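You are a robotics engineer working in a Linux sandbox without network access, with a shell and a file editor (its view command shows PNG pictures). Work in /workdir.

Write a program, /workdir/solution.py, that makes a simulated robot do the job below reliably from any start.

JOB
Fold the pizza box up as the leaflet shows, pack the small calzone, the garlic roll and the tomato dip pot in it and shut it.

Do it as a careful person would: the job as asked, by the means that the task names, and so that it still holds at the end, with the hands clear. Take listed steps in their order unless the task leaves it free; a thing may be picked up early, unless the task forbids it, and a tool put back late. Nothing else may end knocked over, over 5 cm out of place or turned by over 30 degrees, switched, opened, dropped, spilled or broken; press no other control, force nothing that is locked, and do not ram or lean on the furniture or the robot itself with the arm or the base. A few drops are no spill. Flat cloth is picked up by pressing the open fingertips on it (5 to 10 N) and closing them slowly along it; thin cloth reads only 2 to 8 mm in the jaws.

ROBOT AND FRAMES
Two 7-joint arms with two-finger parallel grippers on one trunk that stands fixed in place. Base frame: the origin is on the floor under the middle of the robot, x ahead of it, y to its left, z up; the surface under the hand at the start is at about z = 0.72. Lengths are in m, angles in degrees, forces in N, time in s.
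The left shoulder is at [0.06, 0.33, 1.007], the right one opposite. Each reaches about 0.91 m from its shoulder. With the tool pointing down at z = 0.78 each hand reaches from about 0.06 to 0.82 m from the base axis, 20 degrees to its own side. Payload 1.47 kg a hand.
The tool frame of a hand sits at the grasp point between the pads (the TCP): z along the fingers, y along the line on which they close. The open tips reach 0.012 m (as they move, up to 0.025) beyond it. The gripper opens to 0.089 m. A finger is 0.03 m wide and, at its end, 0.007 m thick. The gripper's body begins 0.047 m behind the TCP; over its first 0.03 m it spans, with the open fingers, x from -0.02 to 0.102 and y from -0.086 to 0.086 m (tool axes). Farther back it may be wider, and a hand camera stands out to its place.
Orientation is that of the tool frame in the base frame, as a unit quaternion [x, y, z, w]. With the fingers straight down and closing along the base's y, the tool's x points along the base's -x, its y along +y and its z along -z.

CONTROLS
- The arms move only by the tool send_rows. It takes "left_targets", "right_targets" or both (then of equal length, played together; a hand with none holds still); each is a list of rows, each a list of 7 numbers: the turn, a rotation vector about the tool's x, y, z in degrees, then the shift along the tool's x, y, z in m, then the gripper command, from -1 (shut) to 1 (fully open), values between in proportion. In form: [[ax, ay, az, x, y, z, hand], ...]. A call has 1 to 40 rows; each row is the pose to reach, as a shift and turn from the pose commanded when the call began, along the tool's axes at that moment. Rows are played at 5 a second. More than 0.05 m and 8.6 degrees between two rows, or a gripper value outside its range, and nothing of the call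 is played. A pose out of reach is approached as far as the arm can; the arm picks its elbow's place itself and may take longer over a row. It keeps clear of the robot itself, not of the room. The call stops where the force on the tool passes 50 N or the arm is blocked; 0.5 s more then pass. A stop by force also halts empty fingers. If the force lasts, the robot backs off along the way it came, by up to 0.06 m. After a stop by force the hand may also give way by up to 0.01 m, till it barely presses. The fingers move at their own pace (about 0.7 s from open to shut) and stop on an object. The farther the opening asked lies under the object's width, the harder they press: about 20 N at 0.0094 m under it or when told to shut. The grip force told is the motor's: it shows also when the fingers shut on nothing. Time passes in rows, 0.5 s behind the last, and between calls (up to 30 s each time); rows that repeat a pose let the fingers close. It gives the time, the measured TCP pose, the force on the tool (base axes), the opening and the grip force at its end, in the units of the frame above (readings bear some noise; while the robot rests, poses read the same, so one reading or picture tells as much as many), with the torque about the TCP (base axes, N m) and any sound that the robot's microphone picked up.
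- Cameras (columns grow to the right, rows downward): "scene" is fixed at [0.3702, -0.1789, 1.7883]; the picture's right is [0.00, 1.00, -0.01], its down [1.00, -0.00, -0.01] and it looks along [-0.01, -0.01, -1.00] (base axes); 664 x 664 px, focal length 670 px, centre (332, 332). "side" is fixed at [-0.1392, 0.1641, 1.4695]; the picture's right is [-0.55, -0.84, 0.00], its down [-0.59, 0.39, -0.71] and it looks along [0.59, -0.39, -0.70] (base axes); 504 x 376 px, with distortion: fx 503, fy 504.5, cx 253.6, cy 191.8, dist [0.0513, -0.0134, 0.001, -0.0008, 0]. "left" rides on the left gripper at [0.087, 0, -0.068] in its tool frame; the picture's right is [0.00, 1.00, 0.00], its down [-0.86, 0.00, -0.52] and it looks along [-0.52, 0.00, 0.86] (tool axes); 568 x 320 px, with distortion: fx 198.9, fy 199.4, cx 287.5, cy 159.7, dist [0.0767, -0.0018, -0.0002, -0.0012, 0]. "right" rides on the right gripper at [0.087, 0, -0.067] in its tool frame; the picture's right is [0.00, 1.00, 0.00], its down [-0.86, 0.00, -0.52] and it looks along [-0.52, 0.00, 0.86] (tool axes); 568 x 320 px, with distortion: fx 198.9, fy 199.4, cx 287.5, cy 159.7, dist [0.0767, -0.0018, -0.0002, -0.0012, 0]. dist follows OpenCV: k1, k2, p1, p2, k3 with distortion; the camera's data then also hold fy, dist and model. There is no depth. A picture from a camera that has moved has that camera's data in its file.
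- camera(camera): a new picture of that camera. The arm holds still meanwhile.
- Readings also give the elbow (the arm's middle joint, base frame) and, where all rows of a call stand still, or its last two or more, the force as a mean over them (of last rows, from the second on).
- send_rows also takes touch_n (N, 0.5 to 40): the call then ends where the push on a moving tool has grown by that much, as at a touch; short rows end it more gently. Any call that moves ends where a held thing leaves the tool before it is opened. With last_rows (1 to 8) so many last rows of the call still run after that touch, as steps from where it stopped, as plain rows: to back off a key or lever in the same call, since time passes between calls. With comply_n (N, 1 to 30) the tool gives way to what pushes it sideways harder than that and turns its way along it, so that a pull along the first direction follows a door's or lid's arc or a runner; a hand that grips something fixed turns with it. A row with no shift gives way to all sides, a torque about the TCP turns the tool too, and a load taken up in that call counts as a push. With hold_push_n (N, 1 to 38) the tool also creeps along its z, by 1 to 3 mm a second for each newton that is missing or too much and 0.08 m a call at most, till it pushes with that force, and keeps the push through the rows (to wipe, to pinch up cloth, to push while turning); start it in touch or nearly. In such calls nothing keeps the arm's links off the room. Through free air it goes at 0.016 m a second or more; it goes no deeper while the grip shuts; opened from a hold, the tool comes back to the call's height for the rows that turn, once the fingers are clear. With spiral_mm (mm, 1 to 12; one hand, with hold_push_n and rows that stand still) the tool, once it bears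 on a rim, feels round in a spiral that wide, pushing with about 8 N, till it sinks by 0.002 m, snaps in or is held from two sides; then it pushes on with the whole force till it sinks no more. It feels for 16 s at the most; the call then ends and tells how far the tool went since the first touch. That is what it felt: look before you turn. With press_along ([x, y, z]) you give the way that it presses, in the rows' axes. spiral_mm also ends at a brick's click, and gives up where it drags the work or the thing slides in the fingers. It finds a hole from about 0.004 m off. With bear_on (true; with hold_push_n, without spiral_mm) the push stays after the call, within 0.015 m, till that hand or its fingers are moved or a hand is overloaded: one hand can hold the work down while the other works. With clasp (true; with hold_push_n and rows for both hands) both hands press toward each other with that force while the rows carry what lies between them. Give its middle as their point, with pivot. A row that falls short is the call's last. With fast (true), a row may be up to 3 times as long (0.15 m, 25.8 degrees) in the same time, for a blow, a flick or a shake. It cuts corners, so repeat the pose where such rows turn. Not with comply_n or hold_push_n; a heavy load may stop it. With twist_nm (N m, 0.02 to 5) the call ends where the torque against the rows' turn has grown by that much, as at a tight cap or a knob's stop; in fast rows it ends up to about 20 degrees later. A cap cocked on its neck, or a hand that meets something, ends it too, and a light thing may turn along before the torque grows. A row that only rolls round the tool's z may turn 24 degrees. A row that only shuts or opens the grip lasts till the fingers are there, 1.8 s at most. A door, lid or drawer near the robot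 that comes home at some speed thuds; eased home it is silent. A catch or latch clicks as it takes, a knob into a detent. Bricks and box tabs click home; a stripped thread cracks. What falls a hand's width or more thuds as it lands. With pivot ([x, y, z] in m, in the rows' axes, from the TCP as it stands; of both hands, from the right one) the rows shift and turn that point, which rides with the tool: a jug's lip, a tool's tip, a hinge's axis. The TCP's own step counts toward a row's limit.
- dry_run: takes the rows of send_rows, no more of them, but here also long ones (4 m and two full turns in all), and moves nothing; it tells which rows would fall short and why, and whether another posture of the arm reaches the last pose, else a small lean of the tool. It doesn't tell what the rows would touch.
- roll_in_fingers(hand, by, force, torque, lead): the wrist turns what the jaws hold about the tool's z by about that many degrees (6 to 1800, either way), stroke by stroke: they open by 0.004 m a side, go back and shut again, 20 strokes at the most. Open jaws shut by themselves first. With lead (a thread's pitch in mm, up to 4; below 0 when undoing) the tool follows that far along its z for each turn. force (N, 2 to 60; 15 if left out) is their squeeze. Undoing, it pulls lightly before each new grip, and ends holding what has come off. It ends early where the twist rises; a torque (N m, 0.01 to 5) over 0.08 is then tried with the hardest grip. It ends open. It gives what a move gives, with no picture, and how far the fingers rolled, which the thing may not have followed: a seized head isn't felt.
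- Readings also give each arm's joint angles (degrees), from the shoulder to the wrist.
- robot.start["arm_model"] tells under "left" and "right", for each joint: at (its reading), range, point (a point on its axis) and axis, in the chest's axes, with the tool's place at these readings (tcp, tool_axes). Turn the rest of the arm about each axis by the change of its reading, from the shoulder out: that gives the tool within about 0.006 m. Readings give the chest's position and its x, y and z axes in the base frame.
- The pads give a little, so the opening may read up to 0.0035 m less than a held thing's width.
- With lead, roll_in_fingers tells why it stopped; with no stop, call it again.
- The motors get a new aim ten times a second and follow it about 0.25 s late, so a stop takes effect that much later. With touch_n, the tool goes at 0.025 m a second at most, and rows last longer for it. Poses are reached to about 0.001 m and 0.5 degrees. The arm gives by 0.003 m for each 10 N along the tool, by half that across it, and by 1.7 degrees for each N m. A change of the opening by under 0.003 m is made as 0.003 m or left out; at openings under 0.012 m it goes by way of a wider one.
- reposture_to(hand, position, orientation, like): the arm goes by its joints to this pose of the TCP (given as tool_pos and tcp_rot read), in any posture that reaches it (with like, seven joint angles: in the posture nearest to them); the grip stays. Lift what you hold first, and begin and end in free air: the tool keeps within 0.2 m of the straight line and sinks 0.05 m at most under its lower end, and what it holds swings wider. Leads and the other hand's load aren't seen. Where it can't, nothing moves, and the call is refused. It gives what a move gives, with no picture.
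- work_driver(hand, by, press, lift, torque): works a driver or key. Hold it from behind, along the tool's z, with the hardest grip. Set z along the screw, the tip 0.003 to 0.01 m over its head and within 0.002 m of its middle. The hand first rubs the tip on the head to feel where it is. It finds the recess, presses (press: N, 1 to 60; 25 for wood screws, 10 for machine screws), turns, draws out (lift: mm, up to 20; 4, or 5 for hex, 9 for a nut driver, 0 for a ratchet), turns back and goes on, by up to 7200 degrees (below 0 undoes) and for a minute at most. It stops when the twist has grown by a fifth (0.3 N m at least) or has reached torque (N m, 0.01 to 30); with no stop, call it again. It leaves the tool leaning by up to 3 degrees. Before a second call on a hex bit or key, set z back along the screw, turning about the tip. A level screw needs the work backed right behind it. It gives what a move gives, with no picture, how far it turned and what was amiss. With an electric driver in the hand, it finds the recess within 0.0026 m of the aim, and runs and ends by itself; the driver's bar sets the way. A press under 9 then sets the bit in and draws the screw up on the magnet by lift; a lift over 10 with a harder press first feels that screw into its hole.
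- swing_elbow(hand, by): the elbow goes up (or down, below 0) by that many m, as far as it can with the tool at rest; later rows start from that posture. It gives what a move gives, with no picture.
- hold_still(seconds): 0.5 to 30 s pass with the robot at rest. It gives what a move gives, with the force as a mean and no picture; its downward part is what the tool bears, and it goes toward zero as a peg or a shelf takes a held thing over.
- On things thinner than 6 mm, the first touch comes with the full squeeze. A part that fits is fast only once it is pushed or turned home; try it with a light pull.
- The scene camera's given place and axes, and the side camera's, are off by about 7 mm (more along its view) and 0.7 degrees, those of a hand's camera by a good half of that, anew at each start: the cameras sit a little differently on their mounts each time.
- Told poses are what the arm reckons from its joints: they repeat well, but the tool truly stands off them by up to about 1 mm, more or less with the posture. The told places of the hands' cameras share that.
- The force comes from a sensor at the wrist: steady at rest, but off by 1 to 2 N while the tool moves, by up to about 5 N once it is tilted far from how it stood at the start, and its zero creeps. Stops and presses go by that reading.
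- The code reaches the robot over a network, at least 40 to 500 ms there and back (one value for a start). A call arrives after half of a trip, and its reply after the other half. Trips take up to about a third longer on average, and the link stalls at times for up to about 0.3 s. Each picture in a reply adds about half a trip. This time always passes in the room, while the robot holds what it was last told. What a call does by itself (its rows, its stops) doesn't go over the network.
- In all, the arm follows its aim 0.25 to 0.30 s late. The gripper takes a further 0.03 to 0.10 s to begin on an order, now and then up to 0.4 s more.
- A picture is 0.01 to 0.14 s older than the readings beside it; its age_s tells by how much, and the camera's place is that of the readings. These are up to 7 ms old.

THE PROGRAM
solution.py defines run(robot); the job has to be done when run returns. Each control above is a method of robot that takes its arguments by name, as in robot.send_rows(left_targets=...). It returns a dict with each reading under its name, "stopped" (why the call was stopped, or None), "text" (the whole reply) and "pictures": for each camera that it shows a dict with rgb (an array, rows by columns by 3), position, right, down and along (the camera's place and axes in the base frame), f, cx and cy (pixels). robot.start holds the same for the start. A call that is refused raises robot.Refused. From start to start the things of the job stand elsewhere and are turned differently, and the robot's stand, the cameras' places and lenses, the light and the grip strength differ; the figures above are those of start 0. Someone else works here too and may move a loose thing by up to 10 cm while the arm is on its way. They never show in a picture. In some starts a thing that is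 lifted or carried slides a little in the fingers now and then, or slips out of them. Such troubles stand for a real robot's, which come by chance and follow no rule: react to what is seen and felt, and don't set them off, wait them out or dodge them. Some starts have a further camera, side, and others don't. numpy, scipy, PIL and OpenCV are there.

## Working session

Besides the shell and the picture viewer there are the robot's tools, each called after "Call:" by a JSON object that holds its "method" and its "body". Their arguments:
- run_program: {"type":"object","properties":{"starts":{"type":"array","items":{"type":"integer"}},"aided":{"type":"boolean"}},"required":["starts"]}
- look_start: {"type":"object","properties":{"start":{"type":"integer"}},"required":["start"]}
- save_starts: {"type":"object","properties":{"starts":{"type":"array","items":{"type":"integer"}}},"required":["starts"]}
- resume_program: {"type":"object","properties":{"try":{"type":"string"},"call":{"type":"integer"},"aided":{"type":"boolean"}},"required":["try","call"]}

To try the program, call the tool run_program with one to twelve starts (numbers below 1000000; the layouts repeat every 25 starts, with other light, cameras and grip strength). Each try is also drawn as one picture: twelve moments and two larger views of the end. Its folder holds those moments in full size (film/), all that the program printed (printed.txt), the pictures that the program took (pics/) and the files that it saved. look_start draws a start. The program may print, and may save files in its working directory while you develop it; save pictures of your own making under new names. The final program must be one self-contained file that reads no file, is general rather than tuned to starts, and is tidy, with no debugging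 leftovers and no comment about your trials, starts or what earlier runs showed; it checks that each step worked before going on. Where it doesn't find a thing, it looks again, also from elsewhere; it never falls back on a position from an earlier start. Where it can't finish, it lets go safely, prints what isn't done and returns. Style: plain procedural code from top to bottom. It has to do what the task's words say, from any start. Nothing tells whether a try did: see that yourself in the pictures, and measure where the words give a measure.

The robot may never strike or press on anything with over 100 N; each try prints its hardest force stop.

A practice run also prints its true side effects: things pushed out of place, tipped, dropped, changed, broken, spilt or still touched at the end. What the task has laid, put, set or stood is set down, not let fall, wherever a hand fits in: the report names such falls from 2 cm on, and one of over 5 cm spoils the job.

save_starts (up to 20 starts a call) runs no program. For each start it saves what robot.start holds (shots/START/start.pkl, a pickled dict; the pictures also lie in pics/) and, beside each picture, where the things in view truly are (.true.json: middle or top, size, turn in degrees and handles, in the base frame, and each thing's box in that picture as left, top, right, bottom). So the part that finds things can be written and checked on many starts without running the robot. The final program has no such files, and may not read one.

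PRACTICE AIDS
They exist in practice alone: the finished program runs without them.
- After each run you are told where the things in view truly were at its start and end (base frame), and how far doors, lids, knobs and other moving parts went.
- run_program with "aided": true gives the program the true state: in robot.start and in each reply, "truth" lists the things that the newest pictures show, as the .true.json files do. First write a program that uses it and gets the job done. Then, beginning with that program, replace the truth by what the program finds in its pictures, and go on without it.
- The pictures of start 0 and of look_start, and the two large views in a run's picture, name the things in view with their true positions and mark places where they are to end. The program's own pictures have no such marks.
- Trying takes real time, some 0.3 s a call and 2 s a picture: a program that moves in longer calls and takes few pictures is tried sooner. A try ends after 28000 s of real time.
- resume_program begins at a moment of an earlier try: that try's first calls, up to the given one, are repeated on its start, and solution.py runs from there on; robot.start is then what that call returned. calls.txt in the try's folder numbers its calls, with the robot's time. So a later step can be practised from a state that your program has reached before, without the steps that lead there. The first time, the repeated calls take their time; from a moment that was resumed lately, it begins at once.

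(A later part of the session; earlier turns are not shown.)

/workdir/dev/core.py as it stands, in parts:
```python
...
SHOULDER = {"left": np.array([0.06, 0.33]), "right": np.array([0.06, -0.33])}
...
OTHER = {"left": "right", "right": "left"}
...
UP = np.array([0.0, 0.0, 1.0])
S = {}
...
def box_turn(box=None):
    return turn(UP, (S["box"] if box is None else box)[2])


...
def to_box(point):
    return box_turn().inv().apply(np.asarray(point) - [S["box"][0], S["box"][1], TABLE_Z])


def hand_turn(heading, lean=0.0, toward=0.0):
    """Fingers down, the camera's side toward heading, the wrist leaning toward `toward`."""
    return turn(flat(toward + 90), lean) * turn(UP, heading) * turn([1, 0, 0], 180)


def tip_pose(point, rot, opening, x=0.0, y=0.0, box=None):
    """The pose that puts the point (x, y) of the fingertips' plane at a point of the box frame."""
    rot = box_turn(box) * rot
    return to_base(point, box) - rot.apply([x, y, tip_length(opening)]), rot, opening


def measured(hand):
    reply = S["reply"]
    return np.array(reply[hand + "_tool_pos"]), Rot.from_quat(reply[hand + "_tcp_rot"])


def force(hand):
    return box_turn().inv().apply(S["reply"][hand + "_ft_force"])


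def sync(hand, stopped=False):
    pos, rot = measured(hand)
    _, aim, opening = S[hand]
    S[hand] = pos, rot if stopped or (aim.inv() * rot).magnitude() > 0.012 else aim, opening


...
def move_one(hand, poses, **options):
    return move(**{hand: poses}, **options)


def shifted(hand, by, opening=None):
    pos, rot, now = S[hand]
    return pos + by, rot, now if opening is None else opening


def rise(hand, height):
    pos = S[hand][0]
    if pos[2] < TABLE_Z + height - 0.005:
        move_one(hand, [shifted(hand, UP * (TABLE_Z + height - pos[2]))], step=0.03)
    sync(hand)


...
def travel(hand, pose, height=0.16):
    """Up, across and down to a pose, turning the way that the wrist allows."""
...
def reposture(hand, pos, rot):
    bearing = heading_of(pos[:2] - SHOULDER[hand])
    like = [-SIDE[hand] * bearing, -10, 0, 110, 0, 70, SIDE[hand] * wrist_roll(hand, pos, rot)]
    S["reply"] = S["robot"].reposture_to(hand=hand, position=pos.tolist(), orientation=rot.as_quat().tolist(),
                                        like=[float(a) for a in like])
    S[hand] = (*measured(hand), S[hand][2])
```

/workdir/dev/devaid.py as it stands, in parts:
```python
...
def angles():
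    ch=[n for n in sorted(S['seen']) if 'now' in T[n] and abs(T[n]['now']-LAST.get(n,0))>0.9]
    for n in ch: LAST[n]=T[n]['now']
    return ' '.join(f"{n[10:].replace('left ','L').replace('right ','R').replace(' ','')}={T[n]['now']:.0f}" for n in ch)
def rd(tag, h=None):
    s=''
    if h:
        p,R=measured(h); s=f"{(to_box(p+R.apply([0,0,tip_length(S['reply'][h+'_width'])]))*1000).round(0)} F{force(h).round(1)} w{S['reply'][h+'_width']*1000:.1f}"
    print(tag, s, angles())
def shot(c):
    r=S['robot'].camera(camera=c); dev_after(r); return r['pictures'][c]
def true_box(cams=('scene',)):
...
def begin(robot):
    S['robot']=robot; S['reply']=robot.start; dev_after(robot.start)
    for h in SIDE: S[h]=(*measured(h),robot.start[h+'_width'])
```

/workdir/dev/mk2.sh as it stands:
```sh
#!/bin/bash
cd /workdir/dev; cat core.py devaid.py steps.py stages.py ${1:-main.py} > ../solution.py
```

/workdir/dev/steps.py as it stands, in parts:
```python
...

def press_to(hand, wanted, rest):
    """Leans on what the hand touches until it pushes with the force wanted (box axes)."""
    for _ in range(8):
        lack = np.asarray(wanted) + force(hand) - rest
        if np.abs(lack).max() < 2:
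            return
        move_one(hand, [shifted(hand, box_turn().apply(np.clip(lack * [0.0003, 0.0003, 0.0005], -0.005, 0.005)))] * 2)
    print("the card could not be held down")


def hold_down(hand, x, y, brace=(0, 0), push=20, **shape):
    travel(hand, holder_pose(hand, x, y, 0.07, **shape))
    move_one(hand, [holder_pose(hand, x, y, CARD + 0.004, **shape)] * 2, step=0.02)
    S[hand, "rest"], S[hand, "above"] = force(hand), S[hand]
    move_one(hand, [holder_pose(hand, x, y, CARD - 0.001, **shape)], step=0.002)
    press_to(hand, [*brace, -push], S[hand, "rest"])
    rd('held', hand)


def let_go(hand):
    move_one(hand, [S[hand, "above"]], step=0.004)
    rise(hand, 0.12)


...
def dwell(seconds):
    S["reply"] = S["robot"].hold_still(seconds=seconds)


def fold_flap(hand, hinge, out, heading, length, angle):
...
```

View /workdir/runs/030_start0/film/11_323s.png

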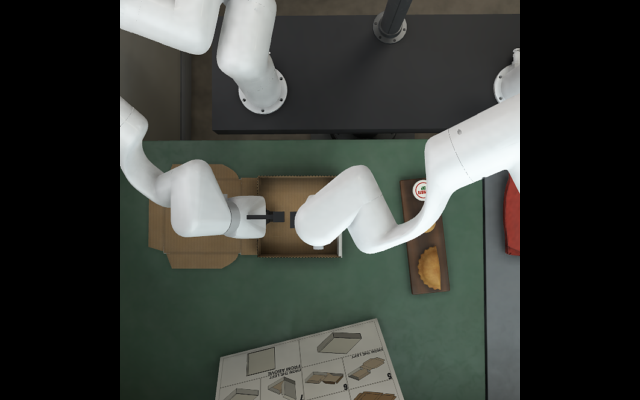

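```bash
cd /workdir/dev; cp main.py old_roll_main.py; cat > main.py <<'EOF'

def run(robot):
    begin(robot); true_box()
    move_one('right',[shifted('right',UP*0.02)],step=0.004); sync('right'); true_box()
    travel('right',(np.array([0.36,-0.55,0.98]),hand_turn(0),0.05))
    travel('left',tip_pose([0,0.103,0.08],hand_turn(0),0.04))
    move_one('left',[tip_pose([0,0.103,0.028],hand_turn(0),0.04)],step=0.02); rd('astride','left')
    move_one('left',[shifted('left',0*UP,0.0)]*4); rd('pinch','left'); print(S['reply']['left_finger_force'])
    true_box()
    goal=np.array([0.40,-0.11,0])
    p=tip_pose([0,0.103,0.028],hand_turn(0),0.04,box=goal)
    move_one('left',[(p[0],p[1],0.0)],step=0.015); rd('dragged','left')
    move_one('left',[shifted('left',0*UP,0.04)]*3)
    rise('left',0.16); true_box()
    hold_down('left',-0.035,-0.265,brace=(4,0)); true_box()
    travel('right',(np.array([0.58,-0.42,0.95]),hand_turn(0),0.05))
    fold_flap('right',(0.097,-0.265),0,0,0.038,158)
    rise('right',0.12); true_box()
EOF
./mk2.sh
```

```text
(no output)
```

Call:
{"method": "resume_program", "body": {"try": "030", "call": 174, "aided": true}}

```text
refused: try: one of 019_start0, 020_start0, 021_start0, 022_start0, 023_start0, 024_start0, 025_start0, 026_start0, 027_start0, 028_start0, 029_start0, 030_start0
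```

Call:
{"method": "resume_program", "body": {"try": "030_start0", "call": 174, "aided": true}}

```text
start 0: the program ran to its end; ended at 390 s after 41 calls; force stops 0; side effects: pizza box lid is still touched; picture: runs/031_start0/film.png
truly, at the start (base frame, m): pizza box middle [0.404, -0.229, 0.721], turned 166.0 degrees; small calzone middle [0.524, 0.097, 0.748], turned -84.0 degrees; pizza box inside top [0.404, -0.231, 0.723], turned 166.0 degrees; garlic roll middle [0.405, 0.086, 0.748], turned 96.0 degrees; tomato dip pot middle [0.323, 0.078, 0.748], turned -84.0 degrees; pizza box left side middle [0.526, -0.26, 0.721], turned to 0.0 degrees (shut 90.0, open 0.0); serving board middle [0.44, 0.089, 0.726], turned -84.0 degrees; box leaflet middle [0.797, -0.219, 0.853], turned -76.0 degrees; pizza box left back ear middle [0.494, -0.387, 0.721], turned to 0.0 degrees (shut 90.0, open 0.0); pizza box left front ear middle [0.559, -0.132, 0.721], turned to -0.0 degrees (shut 90.0, open 0.0); pizza box inner wall middle [0.45, -0.05, 0.721], turned to 0.0 degrees (shut 90.0, open 0.0); pizza box back wall middle [0.372, -0.356, 0.721], turned to 0.0 degrees (shut 90.0, open 0.0); pizza box wall top middle [0.444, -0.076, 0.721], turned to -0.0 degrees (shut 90.0, open 0.0); pizza box front wall middle [0.437, -0.103, 0.721], turned to -0.0 degrees (shut 90.0, open 0.0); pizza box right front ear middle [0.316, -0.07, 0.721], turned to -0.0 degrees (shut 90.0, open 0.0); pizza box left lid wing middle [0.453, -0.51, 0.721], turned to 0.0 degrees (shut 90.0, open 0.0)
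truly, at the end (base frame, m): pizza box middle [0.396, -0.11, 0.722], turned -180.0 degrees; small calzone middle [0.524, 0.097, 0.748], turned -84.0 degrees; pizza box inside top [0.396, -0.111, 0.723], turned -180.0 degrees; garlic roll middle [0.405, 0.086, 0.748], turned 96.0 degrees; tomato dip pot middle [0.323, 0.078, 0.748], turned -84.0 degrees; pizza box lid middle [0.398, -0.366, 0.721], turned to 0.0 degrees (shut 90.0, open 0.0); pizza box right lid wing middle [0.282, -0.37, 0.722], turned to 0.2 degrees (shut 90.0, open 0.0); pizza box left lid wing middle [0.493, -0.368, 0.74], turned to 96.1 degrees (shut 90.0, open 0.0); pizza box lid flap middle [0.399, -0.487, 0.721], turned to 0.1 degrees (shut 90.0, open 0.0); pizza box back wall middle [0.397, -0.24, 0.721], turned to -0.0 degrees (shut 90.0, open 0.0); pizza box right back ear middle [0.322, -0.214, 0.745], turned to 88.5 degrees (shut 90.0, open 0.0); pizza box left back ear middle [0.471, -0.213, 0.745], turned to 88.4 degrees (shut 90.0, open 0.0); pizza box right side middle [0.295, -0.11, 0.746], turned to 90.0 degrees (shut 90.0, open 0.0); pizza box left side middle [0.498, -0.109, 0.746], turned to 90.4 degrees (shut 90.0, open 0.0); box leaflet middle [0.797, -0.219, 0.853], turned -76.0 degrees; pizza box inner wall middle [0.395, -0.01, 0.747], turned to 97.7 degrees (shut 90.0, open 0.0)
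truly, parts that move: pizza box left side turns from 90 (shut) to 0 (open) degrees: 0 at the start, 0 to 90.5 on the way, 90.4 at the end; pizza box left back ear turns from 90 (shut) to 0 (open) degrees: 0 at the start, 0 to 88.6 on the way, 88.4 at the end; pizza box left front ear turns from 90 (shut) to 0 (open) degrees: -0 at the start, -0 to 94.3 on the way, 89.6 at the end; pizza box inner wall turns from 90 (shut) to 0 (open) degrees: 0 at the start, 0 to 108.9 on the way, 97.7 at the end; pizza box back wall turns from 90 (shut) to 0 (open) degrees: 0 at the start, 0 to 0.5 on the way, -0 at the end; pizza box wall top turns from 90 (shut) to 0 (open) degrees: -0 at the start, -0 to 98 on the way, 81.3 at the end; pizza box front wall turns from 90 (shut) to 0 (open) degrees: -0 at the start, -0 to 90.6 on the way, 89.5 at the end; pizza box right front ear turns from 90 (shut) to 0 (open) degrees: -0 at the start, -0 to 91 on the way, 89.6 at the end
box [ 0.388 -0.237 -0.417] frontwall=90 innerwall=98 Lbackear=88 Lfrontear=90 Lside=90 Rbackear=89 Rfrontear=90 Rside=90 walltop=81
box [ 0.387 -0.241 -0.416] 
astride [ -0. 104.  29.] F[-0.   0.4  0.2] w40.0 
pinch [ -0. 104.  28.] F[0.1 0.6 0.5] w9.7 
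20.0
box [ 0.387 -0.24  -0.416] 
dragged [ 11. 234.  29.] F[-0.   0.4  0.1] w9.7 
box [ 0.4   -0.109  0.   ] 
held [ -35. -278.   10.] F[-5.6  0.2 18.9] w0.0 
box [ 0.4   -0.11  -0.189] 
card -0.0005 [ 124. -266.    3.] F[-2.2  0.6  4.6] w50.8 
down [ 160. -266.    1.] F[-1.3  0.6  1.9] w50.5 
edge -0.0003 [ 154. -265.    2.] F[ 9.1  0.4 -0.8] w50.0 
swap [ 153. -263.    4.] F[10.2 -0.2 -2.8] w49.7 Llidwing=9
arc [ 138. -264.   26.] F[ 8.9 -0.1  1.4] w50.0 Llidwing=48
over [  85. -265.   11.] F[1.9 0.3 4.5] w50.5 Llidwing=162
back [ 130. -265.   26.] F[-0.1  0.4  0.1] w50.0 Llidwing=96
box [ 0.396 -0.11   0.367]
```

```bash
cd /workdir/dev; tail -3 ../runs/031_start0/calls.txt; cat > main.py <<'EOF'

def release(hand):
    move_one(hand,[shifted(hand,UP*0.02)],step=0.004); sync(hand)
def run(robot):
    begin(robot); true_box()
    travel('right',(np.array([0.40,-0.56,0.95]),hand_turn(90),0.05))
    release('left'); true_box()
    hold_down('left',0.035,-0.265,brace=(-4,0)); true_box()
    reposture('right',np.array([0.28,-0.48,0.95]),hand_turn(170))
    fold_flap('right',(-0.097,-0.265),180,180,0.038,158)
    travel('right',(np.array([0.30,-0.55,0.95]),hand_turn(100),0.05))
    let_go('left'); true_box()
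    hold_down('left',0.0,-0.215,brace=(0,-4),push=25)
    travel('right',(np.array([0.40,-0.60,0.95]),hand_turn(-90),0.05)); true_box()
    fold_flap('right',(0,-0.358),-90,-90,0.039,130)
    rd('holder','left')
    rise('right',0.12); true_box()
    shot('right')
EOF
./mk2.sh
```

```text
213 388.3 s send_rows
214 389.5 s send_rows
215 389.6 s camera
```

Call:
{"method": "resume_program", "body": {"try": "031_start0", "call": 214, "aided": true}}

```text
start 0: the program crashed; ended at 419 s after 21 calls; force stops 0; side effects: pizza box lid is still touched; picture: runs/032_start0/film.png
truly, at the start (base frame, m): pizza box middle [0.404, -0.229, 0.721], turned 166.0 degrees; small calzone middle [0.524, 0.097, 0.748], turned -84.0 degrees; pizza box inside top [0.404, -0.231, 0.723], turned 166.0 degrees; garlic roll middle [0.405, 0.086, 0.748], turned 96.0 degrees; tomato dip pot middle [0.323, 0.078, 0.748], turned -84.0 degrees; pizza box left side middle [0.526, -0.26, 0.721], turned to 0.0 degrees (shut 90.0, open 0.0); serving board middle [0.44, 0.089, 0.726], turned -84.0 degrees; box leaflet middle [0.797, -0.219, 0.853], turned -76.0 degrees; pizza box left back ear middle [0.494, -0.387, 0.721], turned to 0.0 degrees (shut 90.0, open 0.0); pizza box left front ear middle [0.559, -0.132, 0.721], turned to -0.0 degrees (shut 90.0, open 0.0); pizza box inner wall middle [0.45, -0.05, 0.721], turned to 0.0 degrees (shut 90.0, open 0.0); pizza box back wall middle [0.372, -0.356, 0.721], turned to 0.0 degrees (shut 90.0, open 0.0); pizza box wall top middle [0.444, -0.076, 0.721], turned to -0.0 degrees (shut 90.0, open 0.0); pizza box front wall middle [0.437, -0.103, 0.721], turned to -0.0 degrees (shut 90.0, open 0.0); pizza box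 right front ear middle [0.316, -0.07, 0.721], turned to -0.0 degrees (shut 90.0, open 0.0); pizza box left lid wing middle [0.453, -0.51, 0.721], turned to 0.0 degrees (shut 90.0, open 0.0)
truly, at the end (base frame, m): pizza box middle [0.398, -0.107, 0.722], turned -180.0 degrees; small calzone middle [0.524, 0.097, 0.748], turned -84.0 degrees; pizza box inside top [0.398, -0.108, 0.723], turned -180.0 degrees; garlic roll middle [0.405, 0.086, 0.748], turned 96.0 degrees; tomato dip pot middle [0.323, 0.078, 0.748], turned -84.0 degrees; pizza box right lid wing middle [0.284, -0.367, 0.721], turned to 0.0 degrees (shut 90.0, open 0.0); pizza box lid middle [0.4, -0.363, 0.721], turned to 0.1 degrees (shut 90.0, open 0.0); pizza box left lid wing middle [0.495, -0.365, 0.74], turned to 96.1 degrees (shut 90.0, open 0.0); pizza box lid flap middle [0.401, -0.484, 0.721], turned to 0.1 degrees (shut 90.0, open 0.0); pizza box back wall middle [0.399, -0.237, 0.721], turned to -0.1 degrees (shut 90.0, open 0.0); pizza box left back ear middle [0.473, -0.21, 0.745], turned to 88.4 degrees (shut 90.0, open 0.0); pizza box right back ear middle [0.324, -0.211, 0.746], turned to 88.5 degrees (shut 90.0, open 0.0); pizza box right side middle [0.296, -0.108, 0.746], turned to 90.0 degrees (shut 90.0, open 0.0); pizza box left side middle [0.499, -0.106, 0.746], turned to 90.4 degrees (shut 90.0, open 0.0); pizza box inner wall middle [0.397, -0.007, 0.747], turned to 97.7 degrees (shut 90.0, open 0.0); pizza box wall top middle [0.397, -0.003, 0.77], turned to 81.4 degrees (shut 90.0, open 0.0)
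truly, parts that move: pizza box left side turns from 90 (shut) to 0 (open) degrees: 0 at the start, 0 to 90.4 on the way, 90.4 at the end; pizza box left back ear turns from 90 (shut) to 0 (open) degrees: 0 at the start, 0 to 88.5 on the way, 88.4 at the end; pizza box left front ear turns from 90 (shut) to 0 (open) degrees: -0 at the start, -0 to -0 on the way, -0 at the end; pizza box inner wall turns from 90 (shut) to 0 (open) degrees: 0 at the start, 0 to 98.9 on the way, 97.7 at the end; pizza box back wall turns from 90 (shut) to 0 (open) degrees: 0 at the start, -0.1 to 0.3 on the way, -0.1 at the end; pizza box wall top turns from 90 (shut) to 0 (open) degrees: -0 at the start, -0 to 81.6 on the way, 81.4 at the end; pizza box front wall turns from 90 (shut) to 0 (open) degrees: -0 at the start, -0 to 89.7 on the way, 89.5 at the end; pizza box right front ear turns from 90 (shut) to 0 (open) degrees: -0 at the start, -0 to -0 on the way, -0 at the end
box [ 0.396 -0.11   0.367] innerwall=98 Lbackear=88 Llidwing=96 Lside=90 Rbackear=88 Rside=90
box [ 0.398 -0.106  0.366] walltop=81
held [  35. -278.   10.] F[ 0.5  0.4 19.7] w0.0 
box [ 0.398 -0.107  0.5  ] 
card -0.0003 [-123. -265.    3.] F[-1.7  1.4  5.6] w50.8 
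   ! right hand out of reach, approached as far as the arm can: row 2 (row 2: the arm would meet the robot's body; short by 0.009 m and 0.0 degrees)
Traceback (most recent call last):
  File "solution.py", line 421, in run
    fold_flap('right',(-0.097,-0.265),180,180,0.038,158)
    ~~~~~~~~~^^^^^^^^^^^^^^^^^^^^^^^^^^^^^^^^^^^^^^^^^^^
  File "solution.py", line 305, in fold_flap
    preload = catch_edge(hand, hinge, out, heading, length)
  File "solution.py", line 281, in catch_edge
    move_one(hand, [at(length - 0.025, 0.008, 0.003, -0.001), at(length + 0.011, 0.008, 0.003, -0.001)], step=0.02)
    ~~~~~~~~^^^^^^^^^^^^^^^^^^^^^^^^^^^^^^^^^^^^^^^^^^^^^^^^^^^^^^^^^^^^^^^^^^^^^^^^^^^^^^^^^^^^^^^^^^^^^^^^^^^^^^^
  File "solution.py", line 127, in move_one
    return move(**{hand: poses}, **options)
  File "solution.py", line 122, in move
    raise Trouble("a move was cut short: " + why)
<run_path>.Trouble: a move was cut short: out of reach
```

```bash
cd /workdir/dev; cat >> steps.py <<'EOF'


def drag_tray(goal):
    travel('left',tip_pose([0,0.103,0.08],hand_turn(0),0.04))
    move_one('left',[tip_pose([0,0.103,0.028],hand_turn(0),0.04)],step=0.02)
    move_one('left',[shifted('left',0*UP,0.0)]*4); rd('pinch','left')
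    p=tip_pose([0,0.103,0.028],hand_turn(0),0.04,box=goal)
    move_one('left',[(p[0],p[1],0.0)],step=0.015)
    move_one('left',[shifted('left',0*UP,0.04)]*3)
    rise('left',0.16)
EOF
cat > main.py <<'EOF'

def release(hand):
    move_one(hand,[shifted(hand,UP*0.02)],step=0.004); sync(hand)
def run(robot):
    begin(robot); true_box()
    travel('right',(np.array([0.40,-0.56,0.95]),hand_turn(90),0.05))
    release('left'); true_box()
    drag_tray([0.43,-0.11,0]); true_box()
    hold_down('left',0.035,-0.265,brace=(-4,0)); true_box()
    reposture('right',np.array([0.30,-0.48,0.95]),hand_turn(170))
    fold_flap('right',(-0.097,-0.265),180,180,0.038,158)
    travel('right',(np.array([0.30,-0.55,0.95]),hand_turn(100),0.05))
    let_go('left'); true_box()
    hold_down('left',0.0,-0.215,brace=(0,-4),push=25)
    travel('right',(np.array([0.40,-0.60,0.95]),hand_turn(-90),0.05)); true_box()
    fold_flap('right',(0,-0.358),-90,-90,0.039,130)
    rd('holder','left')
    rise('right',0.12); true_box()
    shot('right')
EOF
./mk2.sh
```

```text
(no output)
```

Call:
{"method": "resume_program", "body": {"try": "031_start0", "call": 214, "aided": true}}

```text
start 0: the program ran to its end; ended at 518 s after 75 calls; force stops 0; side effects: pizza box lid is still touched; picture: runs/033_start0/film.png
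truly, at the start (base frame, m): pizza box middle [0.404, -0.229, 0.721], turned 166.0 degrees; small calzone middle [0.524, 0.097, 0.748], turned -84.0 degrees; pizza box inside top [0.404, -0.231, 0.723], turned 166.0 degrees; garlic roll middle [0.405, 0.086, 0.748], turned 96.0 degrees; tomato dip pot middle [0.323, 0.078, 0.748], turned -84.0 degrees; pizza box left side middle [0.526, -0.26, 0.721], turned to 0.0 degrees (shut 90.0, open 0.0); serving board middle [0.44, 0.089, 0.726], turned -84.0 degrees; box leaflet middle [0.797, -0.219, 0.853], turned -76.0 degrees; pizza box left back ear middle [0.494, -0.387, 0.721], turned to 0.0 degrees (shut 90.0, open 0.0); pizza box left front ear middle [0.559, -0.132, 0.721], turned to -0.0 degrees (shut 90.0, open 0.0); pizza box inner wall middle [0.45, -0.05, 0.721], turned to 0.0 degrees (shut 90.0, open 0.0); pizza box back wall middle [0.372, -0.356, 0.721], turned to 0.0 degrees (shut 90.0, open 0.0); pizza box wall top middle [0.444, -0.076, 0.721], turned to -0.0 degrees (shut 90.0, open 0.0); pizza box front wall middle [0.437, -0.103, 0.721], turned to -0.0 degrees (shut 90.0, open 0.0); pizza box right front ear middle [0.316, -0.07, 0.721], turned to -0.0 degrees (shut 90.0, open 0.0); pizza box left lid wing middle [0.453, -0.51, 0.721], turned to 0.0 degrees (shut 90.0, open 0.0)
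truly, at the end (base frame, m): pizza box middle [0.46, -0.112, 0.722], turned -180.0 degrees; small calzone middle [0.524, 0.097, 0.748], turned -84.0 degrees; pizza box inside top [0.46, -0.114, 0.723], turned -180.0 degrees; garlic roll middle [0.405, 0.086, 0.748], turned 96.0 degrees; tomato dip pot middle [0.323, 0.078, 0.748], turned -84.0 degrees; pizza box lid middle [0.462, -0.368, 0.721], turned to 0.1 degrees (shut 90.0, open 0.0); pizza box back wall middle [0.461, -0.243, 0.721], turned to -0.1 degrees (shut 90.0, open 0.0); pizza box left lid wing middle [0.557, -0.371, 0.74], turned to 96.0 degrees (shut 90.0, open 0.0); pizza box lid flap middle [0.462, -0.474, 0.741], turned to 78.5 degrees (shut 90.0, open 0.0); pizza box right lid wing middle [0.352, -0.372, 0.735], turned to 46.0 degrees (shut 90.0, open 0.0); pizza box left back ear middle [0.535, -0.216, 0.745], turned to 88.3 degrees (shut 90.0, open 0.0); pizza box right back ear middle [0.386, -0.216, 0.745], turned to 88.4 degrees (shut 90.0, open 0.0); pizza box left side middle [0.562, -0.112, 0.746], turned to 90.3 degrees (shut 90.0, open 0.0); pizza box right side middle [0.359, -0.113, 0.746], turned to 89.9 degrees (shut 90.0, open 0.0); pizza box inner wall middle [0.46, -0.012, 0.747], turned to 97.3 degrees (shut 90.0, open 0.0); pizza box wall top middle [0.46, -0.009, 0.77], turned to 81.8 degrees (shut 90.0, open 0.0)
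truly, parts that move: pizza box left side turns from 90 (shut) to 0 (open) degrees: 0 at the start, 0 to 90.4 on the way, 90.3 at the end; pizza box left back ear turns from 90 (shut) to 0 (open) degrees: 0 at the start, 0 to 88.4 on the way, 88.3 at the end; pizza box left front ear turns from 90 (shut) to 0 (open) degrees: -0 at the start, -0 to -0 on the way, -0 at the end; pizza box inner wall turns from 90 (shut) to 0 (open) degrees: 0 at the start, 0 to 98.5 on the way, 97.3 at the end; pizza box back wall turns from 90 (shut) to 0 (open) degrees: 0 at the start, -0.1 to 0 on the way, -0.1 at the end; pizza box wall top turns from 90 (shut) to 0 (open) degrees: -0 at the start, -0 to 81.9 on the way, 81.8 at the end; pizza box front wall turns from 90 (shut) to 0 (open) degrees: -0 at the start, -0 to 89.6 on the way, 89.5 at the end; pizza box right front ear turns from 90 (shut) to 0 (open) degrees: -0 at the start, -0 to -0 on the way, -0 at the end
box [ 0.396 -0.11   0.367] innerwall=98 Lbackear=88 Llidwing=96 Lside=90 Rbackear=88 Rside=90
box [ 0.398 -0.106  0.366] walltop=81
pinch [  0. 104.  27.] F[0.3 0.3 0.3] w9.7 frontwall=90
box [ 0.43  -0.11   0.276] 
the card could not be held down
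held [  35. -278.   10.] F[ 2.4 -2.6 19. ] w0.0 
box [ 0.43  -0.11   0.178] 
card -0.0008 [-123. -264.    3.] F[-3.4  1.   7.6] w51.3 
down [-160. -265.    1.] F[-1.5 -0.4  3.6] w50.5 
edge -0.0002 [-152. -264.    0.] F[-9.4  1.7 10. ] w51.3 
swap [-153. -267.    2.] F[-9.6 -1.2  5.5] w51.3 Rlidwing=5
arc [-143. -265.   21.] F[-13.6   1.    0.8] w50.0 Rlidwing=35
over [ -85. -265.    9.] F[-5.6  0.6  3.7] w50.5 Rlidwing=81
back [-130. -266.   26.] F[-0.2  0.4  0.1] w50.0 Rlidwing=46
box [ 0.459 -0.11   0.367] 
held [   2. -230.   10.] F[-3.4  5.1 24.7] w0.0 
box [ 0.46  -0.112  0.5  ] 
card -0.0001 [  -1. -386.    4.] F[-1.4  0.4  3.5] w50.8 
down [  -0. -421.    1.] F[-0.4  0.1  0.5] w50.5 
edge -0.0018 [  -0. -414.    2.] F[ 0.5 -8.  -0.3] w50.0 
swap [   1. -414.    3.] F[-0.3 -7.9 -0.6] w50.0 lidflap=8
arc [   0. -397.   28.] F[ 0.  -6.2  1.7] w50.5 lidflap=54
over [   1. -354.   23.] F[ 0.5 -3.   1.7] w50.5 lidflap=132
back [   1. -395.   26.] F[-0.1  0.6  0.2] w50.0 lidflap=78
holder [   1. -229.   10.] F[-3.3  4.7 24.8] w0.0 
box [ 0.46  -0.112  0.368]
```

```bash
cd /workdir/dev; grep -n "" ../runs/033_start0/calls.txt | sed -n 215,290p | awk '{printf "%s ",$0} END{print ""}' | sed 's/[0-9]*://g; s/send_rows/sr/g'; python3 - <<'EOF'
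import re
s=open('steps.py').read()
s=s.replace("""        if np.abs(lack).max() < 2:
            return
""","""        print('  lack',lack.round(1),(to_box(measured(hand)[0])*1000).round(1),(to_box(S[hand][0])*1000).round(1))
        if np.abs(lack).max() < 2:
            return
""")
open('steps.py','w').write(s)
s=open('devaid.py').read()
s=s.replace("    print(tag, s, angles())","        s+=f\" other F{force(OTHER[h]).round(1)}\" if abs(force(OTHER[h])).max()>3 else ''\n    print(tag, s, angles())")
open('devaid.py','w').write(s)
EOF
```

```text
215 389.6 s camera 216 390.6 s sr 217 393.8 s sr 218 395.4 s sr 219 395.5 s camera 220 397.1 s sr 221 401.3 s sr 222 402.5 s sr 223 404.3 s sr 224 405.5 s sr 225 407.1 s sr 226 408.5 s sr 227 408.5 s camera 228 412.8 s sr 229 414.4 s sr 230 415.6 s sr 231 416.6 s sr 232 417.6 s sr 233 418.6 s sr 234 419.6 s sr 235 420.6 s sr 236 421.6 s sr 237 422.6 s sr 238 423.6 s sr 239 423.7 s camera 240 429.2 s reposture_to 241 430.9 s sr 242 432.7 s sr 243 434.1 s sr 244 435.9 s sr 245 437.3 s sr 246 438.3 s sr 247 439.3 s sr 248 440.3 s sr 249 442.1 s sr 250 444.3 s sr 251 448.9 s sr 252 453.4 s hold_still 253 456.0 s hold_still 254 458.6 s sr 255 460.0 s sr 256 467.8 s sr 257 469.8 s sr 258 471.0 s sr 259 471.1 s camera 260 472.1 s sr 261 473.7 s sr 262 475.3 s sr 263 476.5 s sr 264 477.5 s sr 265 478.5 s sr 266 479.5 s sr 267 480.5 s sr 268 481.5 s sr 269 482.5 s sr 270 488.3 s sr 271 488.4 s camera 272 490.2 s sr 273 491.6 s sr 274 493.2 s sr 275 494.4 s sr 276 495.9 s sr 277 496.9 s sr 278 497.9 s sr 279 498.9 s sr 280 499.9 s sr 281 501.7 s sr 282 504.2 s sr 283 507.8 s sr 284 512.3 s hold_still 285 514.9 s hold_still 286 517.1 s sr 287 518.3 s sr 288 518.3 s camera 289 518.4 s camera 
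```

View /workdir/runs/033_start0/film.png

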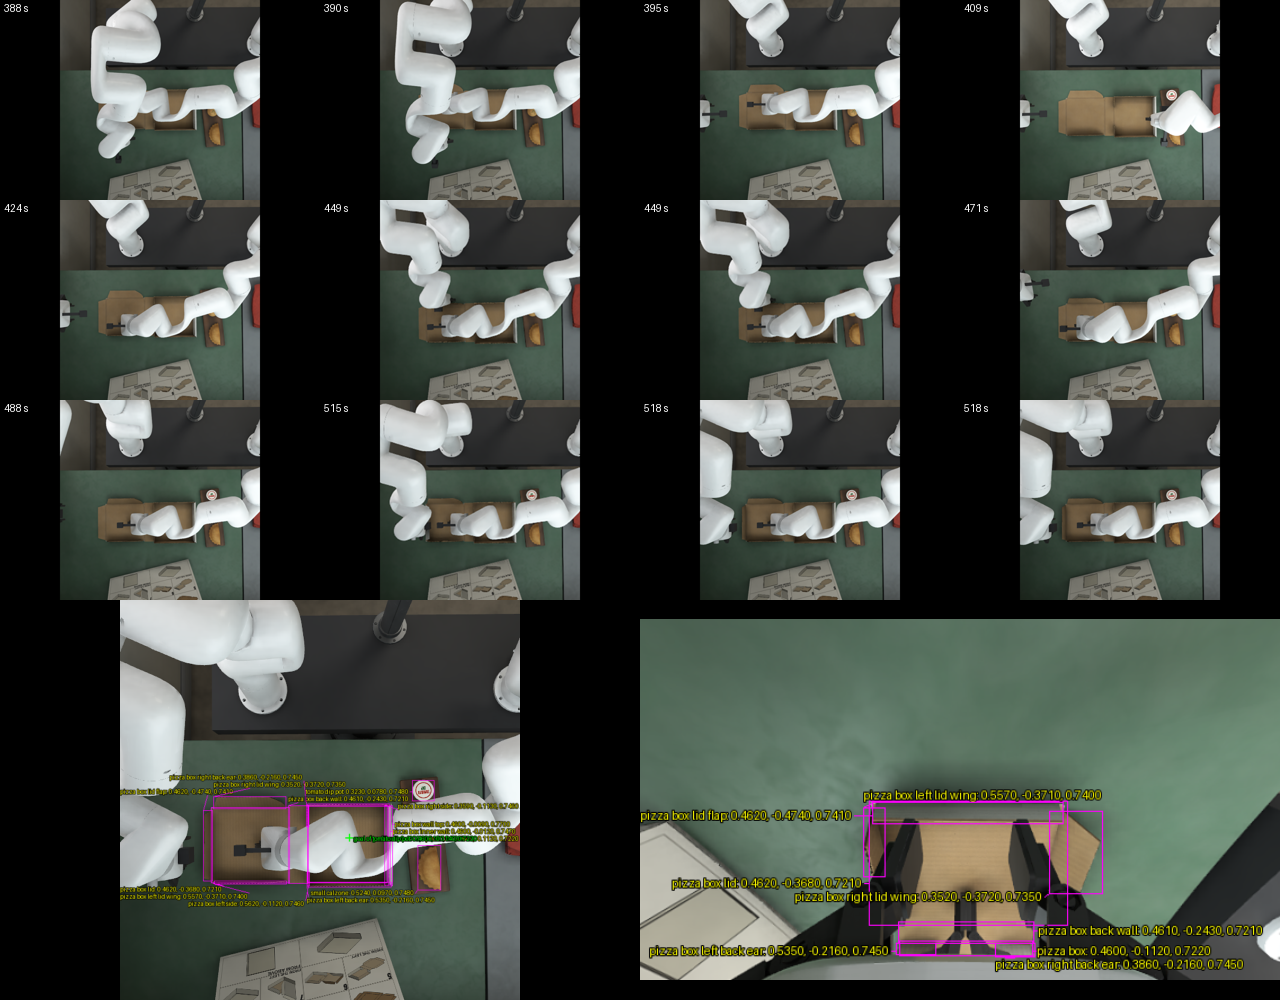

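```bash
cd /workdir/dev; cat > main.py <<'EOF'

def run(robot):
    begin(robot); true_box()
    hold_down('left',0.035,-0.265,brace=(-4,0)); true_box()
    reposture('right',np.array([0.30,-0.48,0.95]),hand_turn(170))
    fold_flap('right',(-0.097,-0.265),180,180,0.038,158)
    true_box()
EOF
./mk2.sh
```

```text
(no output)
```

Call:
{"method": "resume_program", "body": {"try": "033_start0", "call": 226, "aided": true}}

```text
start 0: the program ran to its end; ended at 458 s after 28 calls; force stops 0; side effects: pizza box lid is still touched; picture: runs/034_start0/film.png
truly, at the start (base frame, m): pizza box middle [0.404, -0.229, 0.721], turned 166.0 degrees; small calzone middle [0.524, 0.097, 0.748], turned -84.0 degrees; pizza box inside top [0.404, -0.231, 0.723], turned 166.0 degrees; garlic roll middle [0.405, 0.086, 0.748], turned 96.0 degrees; tomato dip pot middle [0.323, 0.078, 0.748], turned -84.0 degrees; pizza box left side middle [0.526, -0.26, 0.721], turned to 0.0 degrees (shut 90.0, open 0.0); serving board middle [0.44, 0.089, 0.726], turned -84.0 degrees; box leaflet middle [0.797, -0.219, 0.853], turned -76.0 degrees; pizza box left back ear middle [0.494, -0.387, 0.721], turned to 0.0 degrees (shut 90.0, open 0.0); pizza box left front ear middle [0.559, -0.132, 0.721], turned to -0.0 degrees (shut 90.0, open 0.0); pizza box inner wall middle [0.45, -0.05, 0.721], turned to 0.0 degrees (shut 90.0, open 0.0); pizza box back wall middle [0.372, -0.356, 0.721], turned to 0.0 degrees (shut 90.0, open 0.0); pizza box wall top middle [0.444, -0.076, 0.721], turned to -0.0 degrees (shut 90.0, open 0.0); pizza box front wall middle [0.437, -0.103, 0.721], turned to -0.0 degrees (shut 90.0, open 0.0); pizza box right front ear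 middle [0.316, -0.07, 0.721], turned to -0.0 degrees (shut 90.0, open 0.0); pizza box left lid wing middle [0.453, -0.51, 0.721], turned to 0.0 degrees (shut 90.0, open 0.0)
truly, at the end (base frame, m): pizza box middle [0.436, -0.109, 0.722], turned -180.0 degrees; small calzone middle [0.524, 0.097, 0.748], turned -84.0 degrees; pizza box inside top [0.436, -0.111, 0.723], turned -180.0 degrees; garlic roll middle [0.405, 0.086, 0.748], turned 96.0 degrees; tomato dip pot middle [0.323, 0.078, 0.748], turned -84.0 degrees; pizza box lid middle [0.438, -0.366, 0.721], turned to 0.1 degrees (shut 90.0, open 0.0); pizza box right lid wing middle [0.342, -0.37, 0.74], turned to 93.8 degrees (shut 90.0, open 0.0); pizza box left lid wing middle [0.533, -0.368, 0.74], turned to 96.0 degrees (shut 90.0, open 0.0); pizza box lid flap middle [0.439, -0.487, 0.722], turned to 0.2 degrees (shut 90.0, open 0.0); pizza box back wall middle [0.437, -0.24, 0.721], turned to -0.1 degrees (shut 90.0, open 0.0); pizza box left back ear middle [0.511, -0.213, 0.745], turned to 88.4 degrees (shut 90.0, open 0.0); pizza box right back ear middle [0.362, -0.214, 0.745], turned to 88.4 degrees (shut 90.0, open 0.0); pizza box right side middle [0.334, -0.11, 0.746], turned to 90.0 degrees (shut 90.0, open 0.0); pizza box left side middle [0.537, -0.109, 0.746], turned to 90.4 degrees (shut 90.0, open 0.0); box leaflet middle [0.797, -0.219, 0.853], turned -76.0 degrees; pizza box inner wall middle [0.435, -0.01, 0.747], turned to 97.3 degrees (shut 90.0, open 0.0)
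truly, parts that move: pizza box left side turns from 90 (shut) to 0 (open) degrees: 0 at the start, 0 to 90.4 on the way, 90.4 at the end; pizza box left back ear turns from 90 (shut) to 0 (open) degrees: 0 at the start, 0 to 88.4 on the way, 88.4 at the end; pizza box left front ear turns from 90 (shut) to 0 (open) degrees: -0 at the start, -0 to -0 on the way, -0 at the end; pizza box inner wall turns from 90 (shut) to 0 (open) degrees: 0 at the start, 0 to 98.5 on the way, 97.3 at the end; pizza box back wall turns from 90 (shut) to 0 (open) degrees: 0 at the start, -0.1 to 0 on the way, -0.1 at the end; pizza box wall top turns from 90 (shut) to 0 (open) degrees: -0 at the start, -0 to 81.9 on the way, 81.7 at the end; pizza box front wall turns from 90 (shut) to 0 (open) degrees: -0 at the start, -0 to 89.6 on the way, 89.5 at the end; pizza box right front ear turns from 90 (shut) to 0 (open) degrees: -0 at the start, -0 to -0 on the way, -0 at the end
box [ 0.43  -0.11   0.276] frontwall=90 innerwall=97 Lbackear=88 Lside=90 Rbackear=88 Rside=90 walltop=82
  lack [ -3.7   0.6 -18.4] [  35.3 -266.    31.5] [  35.  -265.9   30.4]
  lack [ -5.2   3.  -12.4] [  35.4 -266.3   31.2] [  33.9 -265.8   25.4]
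  lack [-4.8  2.2 -9.2] [  35.4 -266.2   31.1] [  32.3 -264.9   20.4]
  lack [-3.7  1.8 -4.4] [  35.3 -266.1   31. ] [  30.9 -264.2   15.8]
  lack [-2.5  0.1 -3.2] [  35.2 -265.9   31. ] [  29.8 -263.7   13.6]
  lack [-4.7  4.1  0.1] [  35.4 -266.    30.7] [  29.  -263.6   12. ]
  lack [ 0.1 -3.6 -2.8] [  35.3 -265.8   30.8] [  27.6 -262.4   12. ]
  lack [-1.5 -0.3 -0.9] [  35.3 -265.8   30.8] [  27.7 -263.5   10.6]
held [  36. -278.   10.] F[ 0.8 -0.9 19.4] w0.0 Llidwing=96
box [ 0.43  -0.11   0.178] 
card -0.0005 [-124. -264.    3.] F[-2.8  0.3  4.4] w50.5 other F[ 1.  -0.9 19.2] 
down [-159. -263.    1.] F[-0.2 -0.3  0.4] w50.0 other F[ 0.8 -0.6 19.4] 
edge -0.0003 [-153. -264.    1.] F[-9.7  1.2  5.4] w50.8 other F[ 1.1 -1.  19.1] 
swap [-152. -266.    3.] F[-9.8 -0.1  4.2] w50.5 other F[ 1.1 -1.  19. ] Rlidwing=6
arc [-141. -264.   22.] F[-12.2   0.8   0.8] w50.5 other F[ 2.6  1.2 19.2] Rlidwing=38
over [ -82. -264.   12.] F[-1.5  1.1  5.6] w50.8 other F[ 5.5 -0.3 18.1] Rlidwing=158
back [-129. -264.   27.] F[-0.6  0.1  0.4] w50.0 other F[ 5.3 -0.  18.1] Rlidwing=94
box [ 0.436 -0.109  0.366]
```

```bash
cd /workdir/dev
tail -2 ../runs/034_start0/calls.txt
python3 - <<'EOF'
s=open('steps.py').read()
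a=s.index('def press_to'); b=s.index('def hold_down')
s=s[:a]+'''def press_to(hand, wanted, rest):
    """Leans on what the hand touches until it pushes with the force wanted (box axes)."""
    give = max(0.0013 * np.sum((S[hand][0][:2] - SHOULDER[hand]) ** 2), 0.0003)
    for _ in range(8):
        lack = np.asarray(wanted) + force(hand) - rest
        if np.abs(lack).max() < 2.5:
            break
        by = np.clip(lack * give * [0.7, 0.7, 1], [-0.004, -0.004, -0.008], [0.004, 0.004, 0.008])
        move_one(hand, [shifted(hand, box_turn().apply(by))] * 2)
    print('  lack', _, lack.round(1))


'''+s[b:]
s+='''

def lid_place(angle, along, outside=0.0, bend=None):
    """A point of the lid (box frame) when the lid has come `angle` round from lying open."""
    bend = max(min(angle * 0.35, 16), angle - 90) if bend is None else bend
    wall, lid = np.radians([angle - bend, angle])
    run, out = np.array([0, -np.cos(lid), np.sin(lid)]), np.array([0, -np.sin(lid), -np.cos(lid)])
    hinge = np.array([0, -0.1065 - 0.048 * np.cos(wall), 0.0015 + 0.048 * np.sin(wall)])
    return hinge + along * run + outside * out


def lid_grip(angle, opening):
    return tip_pose(lid_place(angle, 0.2035 - 0.002, -0.016), hand_turn(0, angle, 90), 0.003)[:2] + (opening,)


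def lid_push(angle, gap=0.0, along=None):
    along = np.interp(angle, [45, 90], [0.185, 0.12]) if along is None else along
    lean = np.interp(angle, [45, 90, 180], [65, 60, 15])
    return tip_pose(lid_place(angle, along, 0.006 + gap), hand_turn(0, lean, -90), 0.0)
'''
open('steps.py','w').write(s)
EOF
cat > main.py <<'EOF'

def release(hand):
    move_one(hand,[shifted(hand,UP*0.03)],step=0.004); sync(hand)
def run(robot):
    begin(robot); true_box()
    rise('right',0.12)
    travel('right',(np.array([0.30,-0.55,0.95]),hand_turn(100),0.05))
    release('left'); true_box()
    hold_down('left',0.0,-0.215,brace=(0,-4),push=27)
    travel('right',(np.array([0.40,-0.60,0.95]),hand_turn(-90),0.05)); true_box()
    fold_flap('right',(0,-0.358),-90,-90,0.039,158)
    travel('right',(np.array([0.40,-0.60,0.95]),hand_turn(0),0.04))
    let_go('left'); true_box()
    hold_down('left',0.0,0.045); true_box()
    p=lid_grip(0,0.04)
    travel('right',(p[0]+UP*0.05,p[1],0.04))
    move_one('right',[p],step=0.02)
    move_one('right',[lid_grip(0,0.0)]*4); rd('pinch','right')
    for a in (20,40,55):
        move_one('right',[lid_grip(b,0.0) for b in np.arange(a-15,a+1,5)],step=0.02); rd(a,'right')
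    dwell(4)
    move_one('right',[lid_grip(b,0.0) for b in np.arange(50,29,-5)],step=0.02); rd(30,'right')
    move_one('right',[lid_grip(30,0.04)]*3); rd('open','right')
    move_one('right',[shifted('right',S['right'][1].apply([0,0,-0.05]))],step=0.02); true_box()
EOF
./mk2.sh
```

```text
253 457.6 s send_rows
254 457.6 s camera
```

Call:
{"method": "resume_program", "body": {"try": "034_start0", "call": 253, "aided": true}}

```text
start 0: the program ran to its end; ended at 557 s after 56 calls; force stops 0; side effects: pizza box is still touched; picture: runs/035_start0/film.png
truly, at the start (base frame, m): pizza box middle [0.404, -0.229, 0.721], turned 166.0 degrees; small calzone middle [0.524, 0.097, 0.748], turned -84.0 degrees; pizza box inside top [0.404, -0.231, 0.723], turned 166.0 degrees; garlic roll middle [0.405, 0.086, 0.748], turned 96.0 degrees; tomato dip pot middle [0.323, 0.078, 0.748], turned -84.0 degrees; pizza box left side middle [0.526, -0.26, 0.721], turned to 0.0 degrees (shut 90.0, open 0.0); serving board middle [0.44, 0.089, 0.726], turned -84.0 degrees; box leaflet middle [0.797, -0.219, 0.853], turned -76.0 degrees; pizza box left back ear middle [0.494, -0.387, 0.721], turned to 0.0 degrees (shut 90.0, open 0.0); pizza box left front ear middle [0.559, -0.132, 0.721], turned to -0.0 degrees (shut 90.0, open 0.0); pizza box inner wall middle [0.45, -0.05, 0.721], turned to 0.0 degrees (shut 90.0, open 0.0); pizza box back wall middle [0.372, -0.356, 0.721], turned to 0.0 degrees (shut 90.0, open 0.0); pizza box wall top middle [0.444, -0.076, 0.721], turned to -0.0 degrees (shut 90.0, open 0.0); pizza box front wall middle [0.437, -0.103, 0.721], turned to -0.0 degrees (shut 90.0, open 0.0); pizza box right front ear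 middle [0.316, -0.07, 0.721], turned to -0.0 degrees (shut 90.0, open 0.0); pizza box left lid wing middle [0.453, -0.51, 0.721], turned to 0.0 degrees (shut 90.0, open 0.0)
truly, at the end (base frame, m): pizza box middle [0.43, -0.109, 0.721], turned 180.0 degrees; small calzone middle [0.524, 0.097, 0.748], turned -84.0 degrees; pizza box inside top [0.43, -0.111, 0.723], turned 180.0 degrees; garlic roll middle [0.405, 0.086, 0.748], turned 96.0 degrees; tomato dip pot middle [0.323, 0.078, 0.748], turned -84.0 degrees; pizza box inner wall middle [0.43, -0.009, 0.747], turned to 97.3 degrees (shut 90.0, open 0.0); pizza box wall top middle [0.43, -0.005, 0.77], turned to 81.8 degrees (shut 90.0, open 0.0); pizza box front wall middle [0.431, -0.002, 0.746], turned to 89.5 degrees (shut 90.0, open 0.0); pizza box left side middle [0.531, -0.11, 0.746], turned to 90.3 degrees (shut 90.0, open 0.0); pizza box right side middle [0.328, -0.108, 0.746], turned to 89.9 degrees (shut 90.0, open 0.0); pizza box lid flap middle [0.428, -0.458, 0.789], turned to 89.8 degrees (shut 90.0, open 0.0); serving board middle [0.44, 0.089, 0.726], turned -84.0 degrees; pizza box left back ear middle [0.504, -0.213, 0.745], turned to 88.3 degrees (shut 90.0, open 0.0); pizza box right back ear middle [0.355, -0.213, 0.745], turned to 88.4 degrees (shut 90.0, open 0.0); pizza box lid middle [0.429, -0.363, 0.749], turned to 5.5 degrees (shut 90.0, open 0.0); pizza box back wall middle [0.429, -0.24, 0.724], turned to 6.7 degrees (shut 90.0, open 0.0)
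truly, parts that move: pizza box left side turns from 90 (shut) to 0 (open) degrees: 0 at the start, 0 to 90.4 on the way, 90.3 at the end; pizza box left back ear turns from 90 (shut) to 0 (open) degrees: 0 at the start, 0 to 88.4 on the way, 88.3 at the end; pizza box left front ear turns from 90 (shut) to 0 (open) degrees: -0 at the start, -0 to -0 on the way, -0 at the end; pizza box inner wall turns from 90 (shut) to 0 (open) degrees: 0 at the start, 0 to 97.3 on the way, 97.3 at the end; pizza box back wall turns from 90 (shut) to 0 (open) degrees: 0 at the start, -0.1 to 6.7 on the way, 6.7 at the end; pizza box wall top turns from 90 (shut) to 0 (open) degrees: -0 at the start, -0 to 81.8 on the way, 81.8 at the end; pizza box front wall turns from 90 (shut) to 0 (open) degrees: -0 at the start, -0 to 89.5 on the way, 89.5 at the end; pizza box right front ear turns from 90 (shut) to 0 (open) degrees: -0 at the start, -0 to -0 on the way, -0 at the end
box [ 0.436 -0.109  0.366] innerwall=97 Lbackear=88 Llidwing=96 Lside=90 Rbackear=88 Rlidwing=94 Rside=90
box [ 0.43  -0.108 -0.368] 
  lack 4 [-1.7  1.2 -1. ]
held [   2. -232.   10.] F[-3.6  4.8 26.5] w0.0 walltop=82
box [ 0.431 -0.111 -0.178] 
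card -0.0003 [   0. -385.    3.] F[-1.   0.6  4.9] w50.8 other F[-3.4  4.5 25.9] 
down [  -0. -421.    1.] F[-0.3  0.1  2. ] w50.5 other F[-3.8  4.6 26.1] 
edge -0.0014 [  -1. -414.    1.] F[-0.9 -8.7  0.5] w50.5 other F[-3.7  4.8 26.4] 
swap [   1. -414.    3.] F[-0.1 -8.4  0.1] w50.0 other F[-3.5  4.6 26.3] lidflap=8
arc [   0. -397.   28.] F[-0.2 -7.4  3.9] w50.5 other F[-3.5  4.7 26.1] lidflap=54
over [   0. -343.   10.] F[ 0.  -1.7  2.7] w50.5 other F[-3.4  4.5 26.2] lidflap=165
back [   1. -391.   26.] F[-0.6  0.7  0.5] w50.0 other F[-3.2  4.5 25.7] lidflap=99
box [ 0.43  -0.109 -0.367] 
  lack 4 [-0.6  1.8 -0.5]
held [ 1. 32. 10.] F[-2.2  1.5 19.7] w0.0 frontwall=90
box [ 0.43  -0.109 -0.274] 
pinch [  -0. -358.   17.] F[-0.1 -2.5  0.4] w2.7 other F[-2.3  1.4 19.7] lidflap=90
20 [  -1. -338.   96.] F[-1.8 -1.8  0.3] w3.2 other F[-2.1  0.8 18.9] lid=10
40 [  -1. -295.  164.] F[ 0.8 -2.2  0.7] w3.2 other F[-2.5  1.2 19.8] lid=19 lidflap=89
55 [  -1. -246.  206.] F[ 1.4 -0.6  0.4] w3.2 other F[-2.4  1.  19.6] lid=24
30 [  -0. -319.  133.] F[-0.3 -2.6  1.6] w2.7 other F[-2.2  1.3 19.6] lid=15
open [  -1. -318.  133.] F[-0.   0.7  0. ] w40.0 other F[-2.2  1.1 19.6] lid=6
box [ 0.43  -0.109 -0.416] backwall=7
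```

```bash
cd /workdir/dev; tail -2 ../runs/035_start0/calls.txt
python3 - <<'EOF'
s=open('steps.py').read()
a=s.index('def lid_push')
s=s[:a]+'''def lid_push(angle, gap=0.0, along=None):
    along = np.interp(angle, [45, 90], [0.18, 0.12]) if along is None else along
    lean = np.interp(angle, [10, 30, 90, 180], [50, 65, 60, 15])
    gap += 0.024 * np.tan(np.radians(max(90 - lean - angle, 0)))
    return tip_pose(lid_place(angle, along, 0.007 + gap), hand_turn(0, lean, -90), 0.0)
'''
open('steps.py','w').write(s)
EOF
cat > main.py <<'EOF'

def run(robot):
    begin(robot); true_box()
    rot=hand_turn(0,50,-90)
    travel('right',tip_pose([0,-0.39,0.10],rot,0.0))
    move_one('right',[tip_pose([0,-0.385,0.012],rot,0.0),tip_pose([0,-0.337,0.012],rot,0.0)],step=0.02); rd('under','right')
    for a in range(15,121,15):
        move_one('right',[lid_push(b) for b in (a-10,a-5,a) if b>=12],step=0.015); rd(a,'right')
    dwell(5); shot('scene'); rd('dwell','right')
    move_one('right',[lid_push(b) for b in range(110,49,-10)],step=0.02); rd('back','right'); true_box()
EOF
./mk2.sh
```

```text
308 556.7 s send_rows
309 556.8 s camera
```

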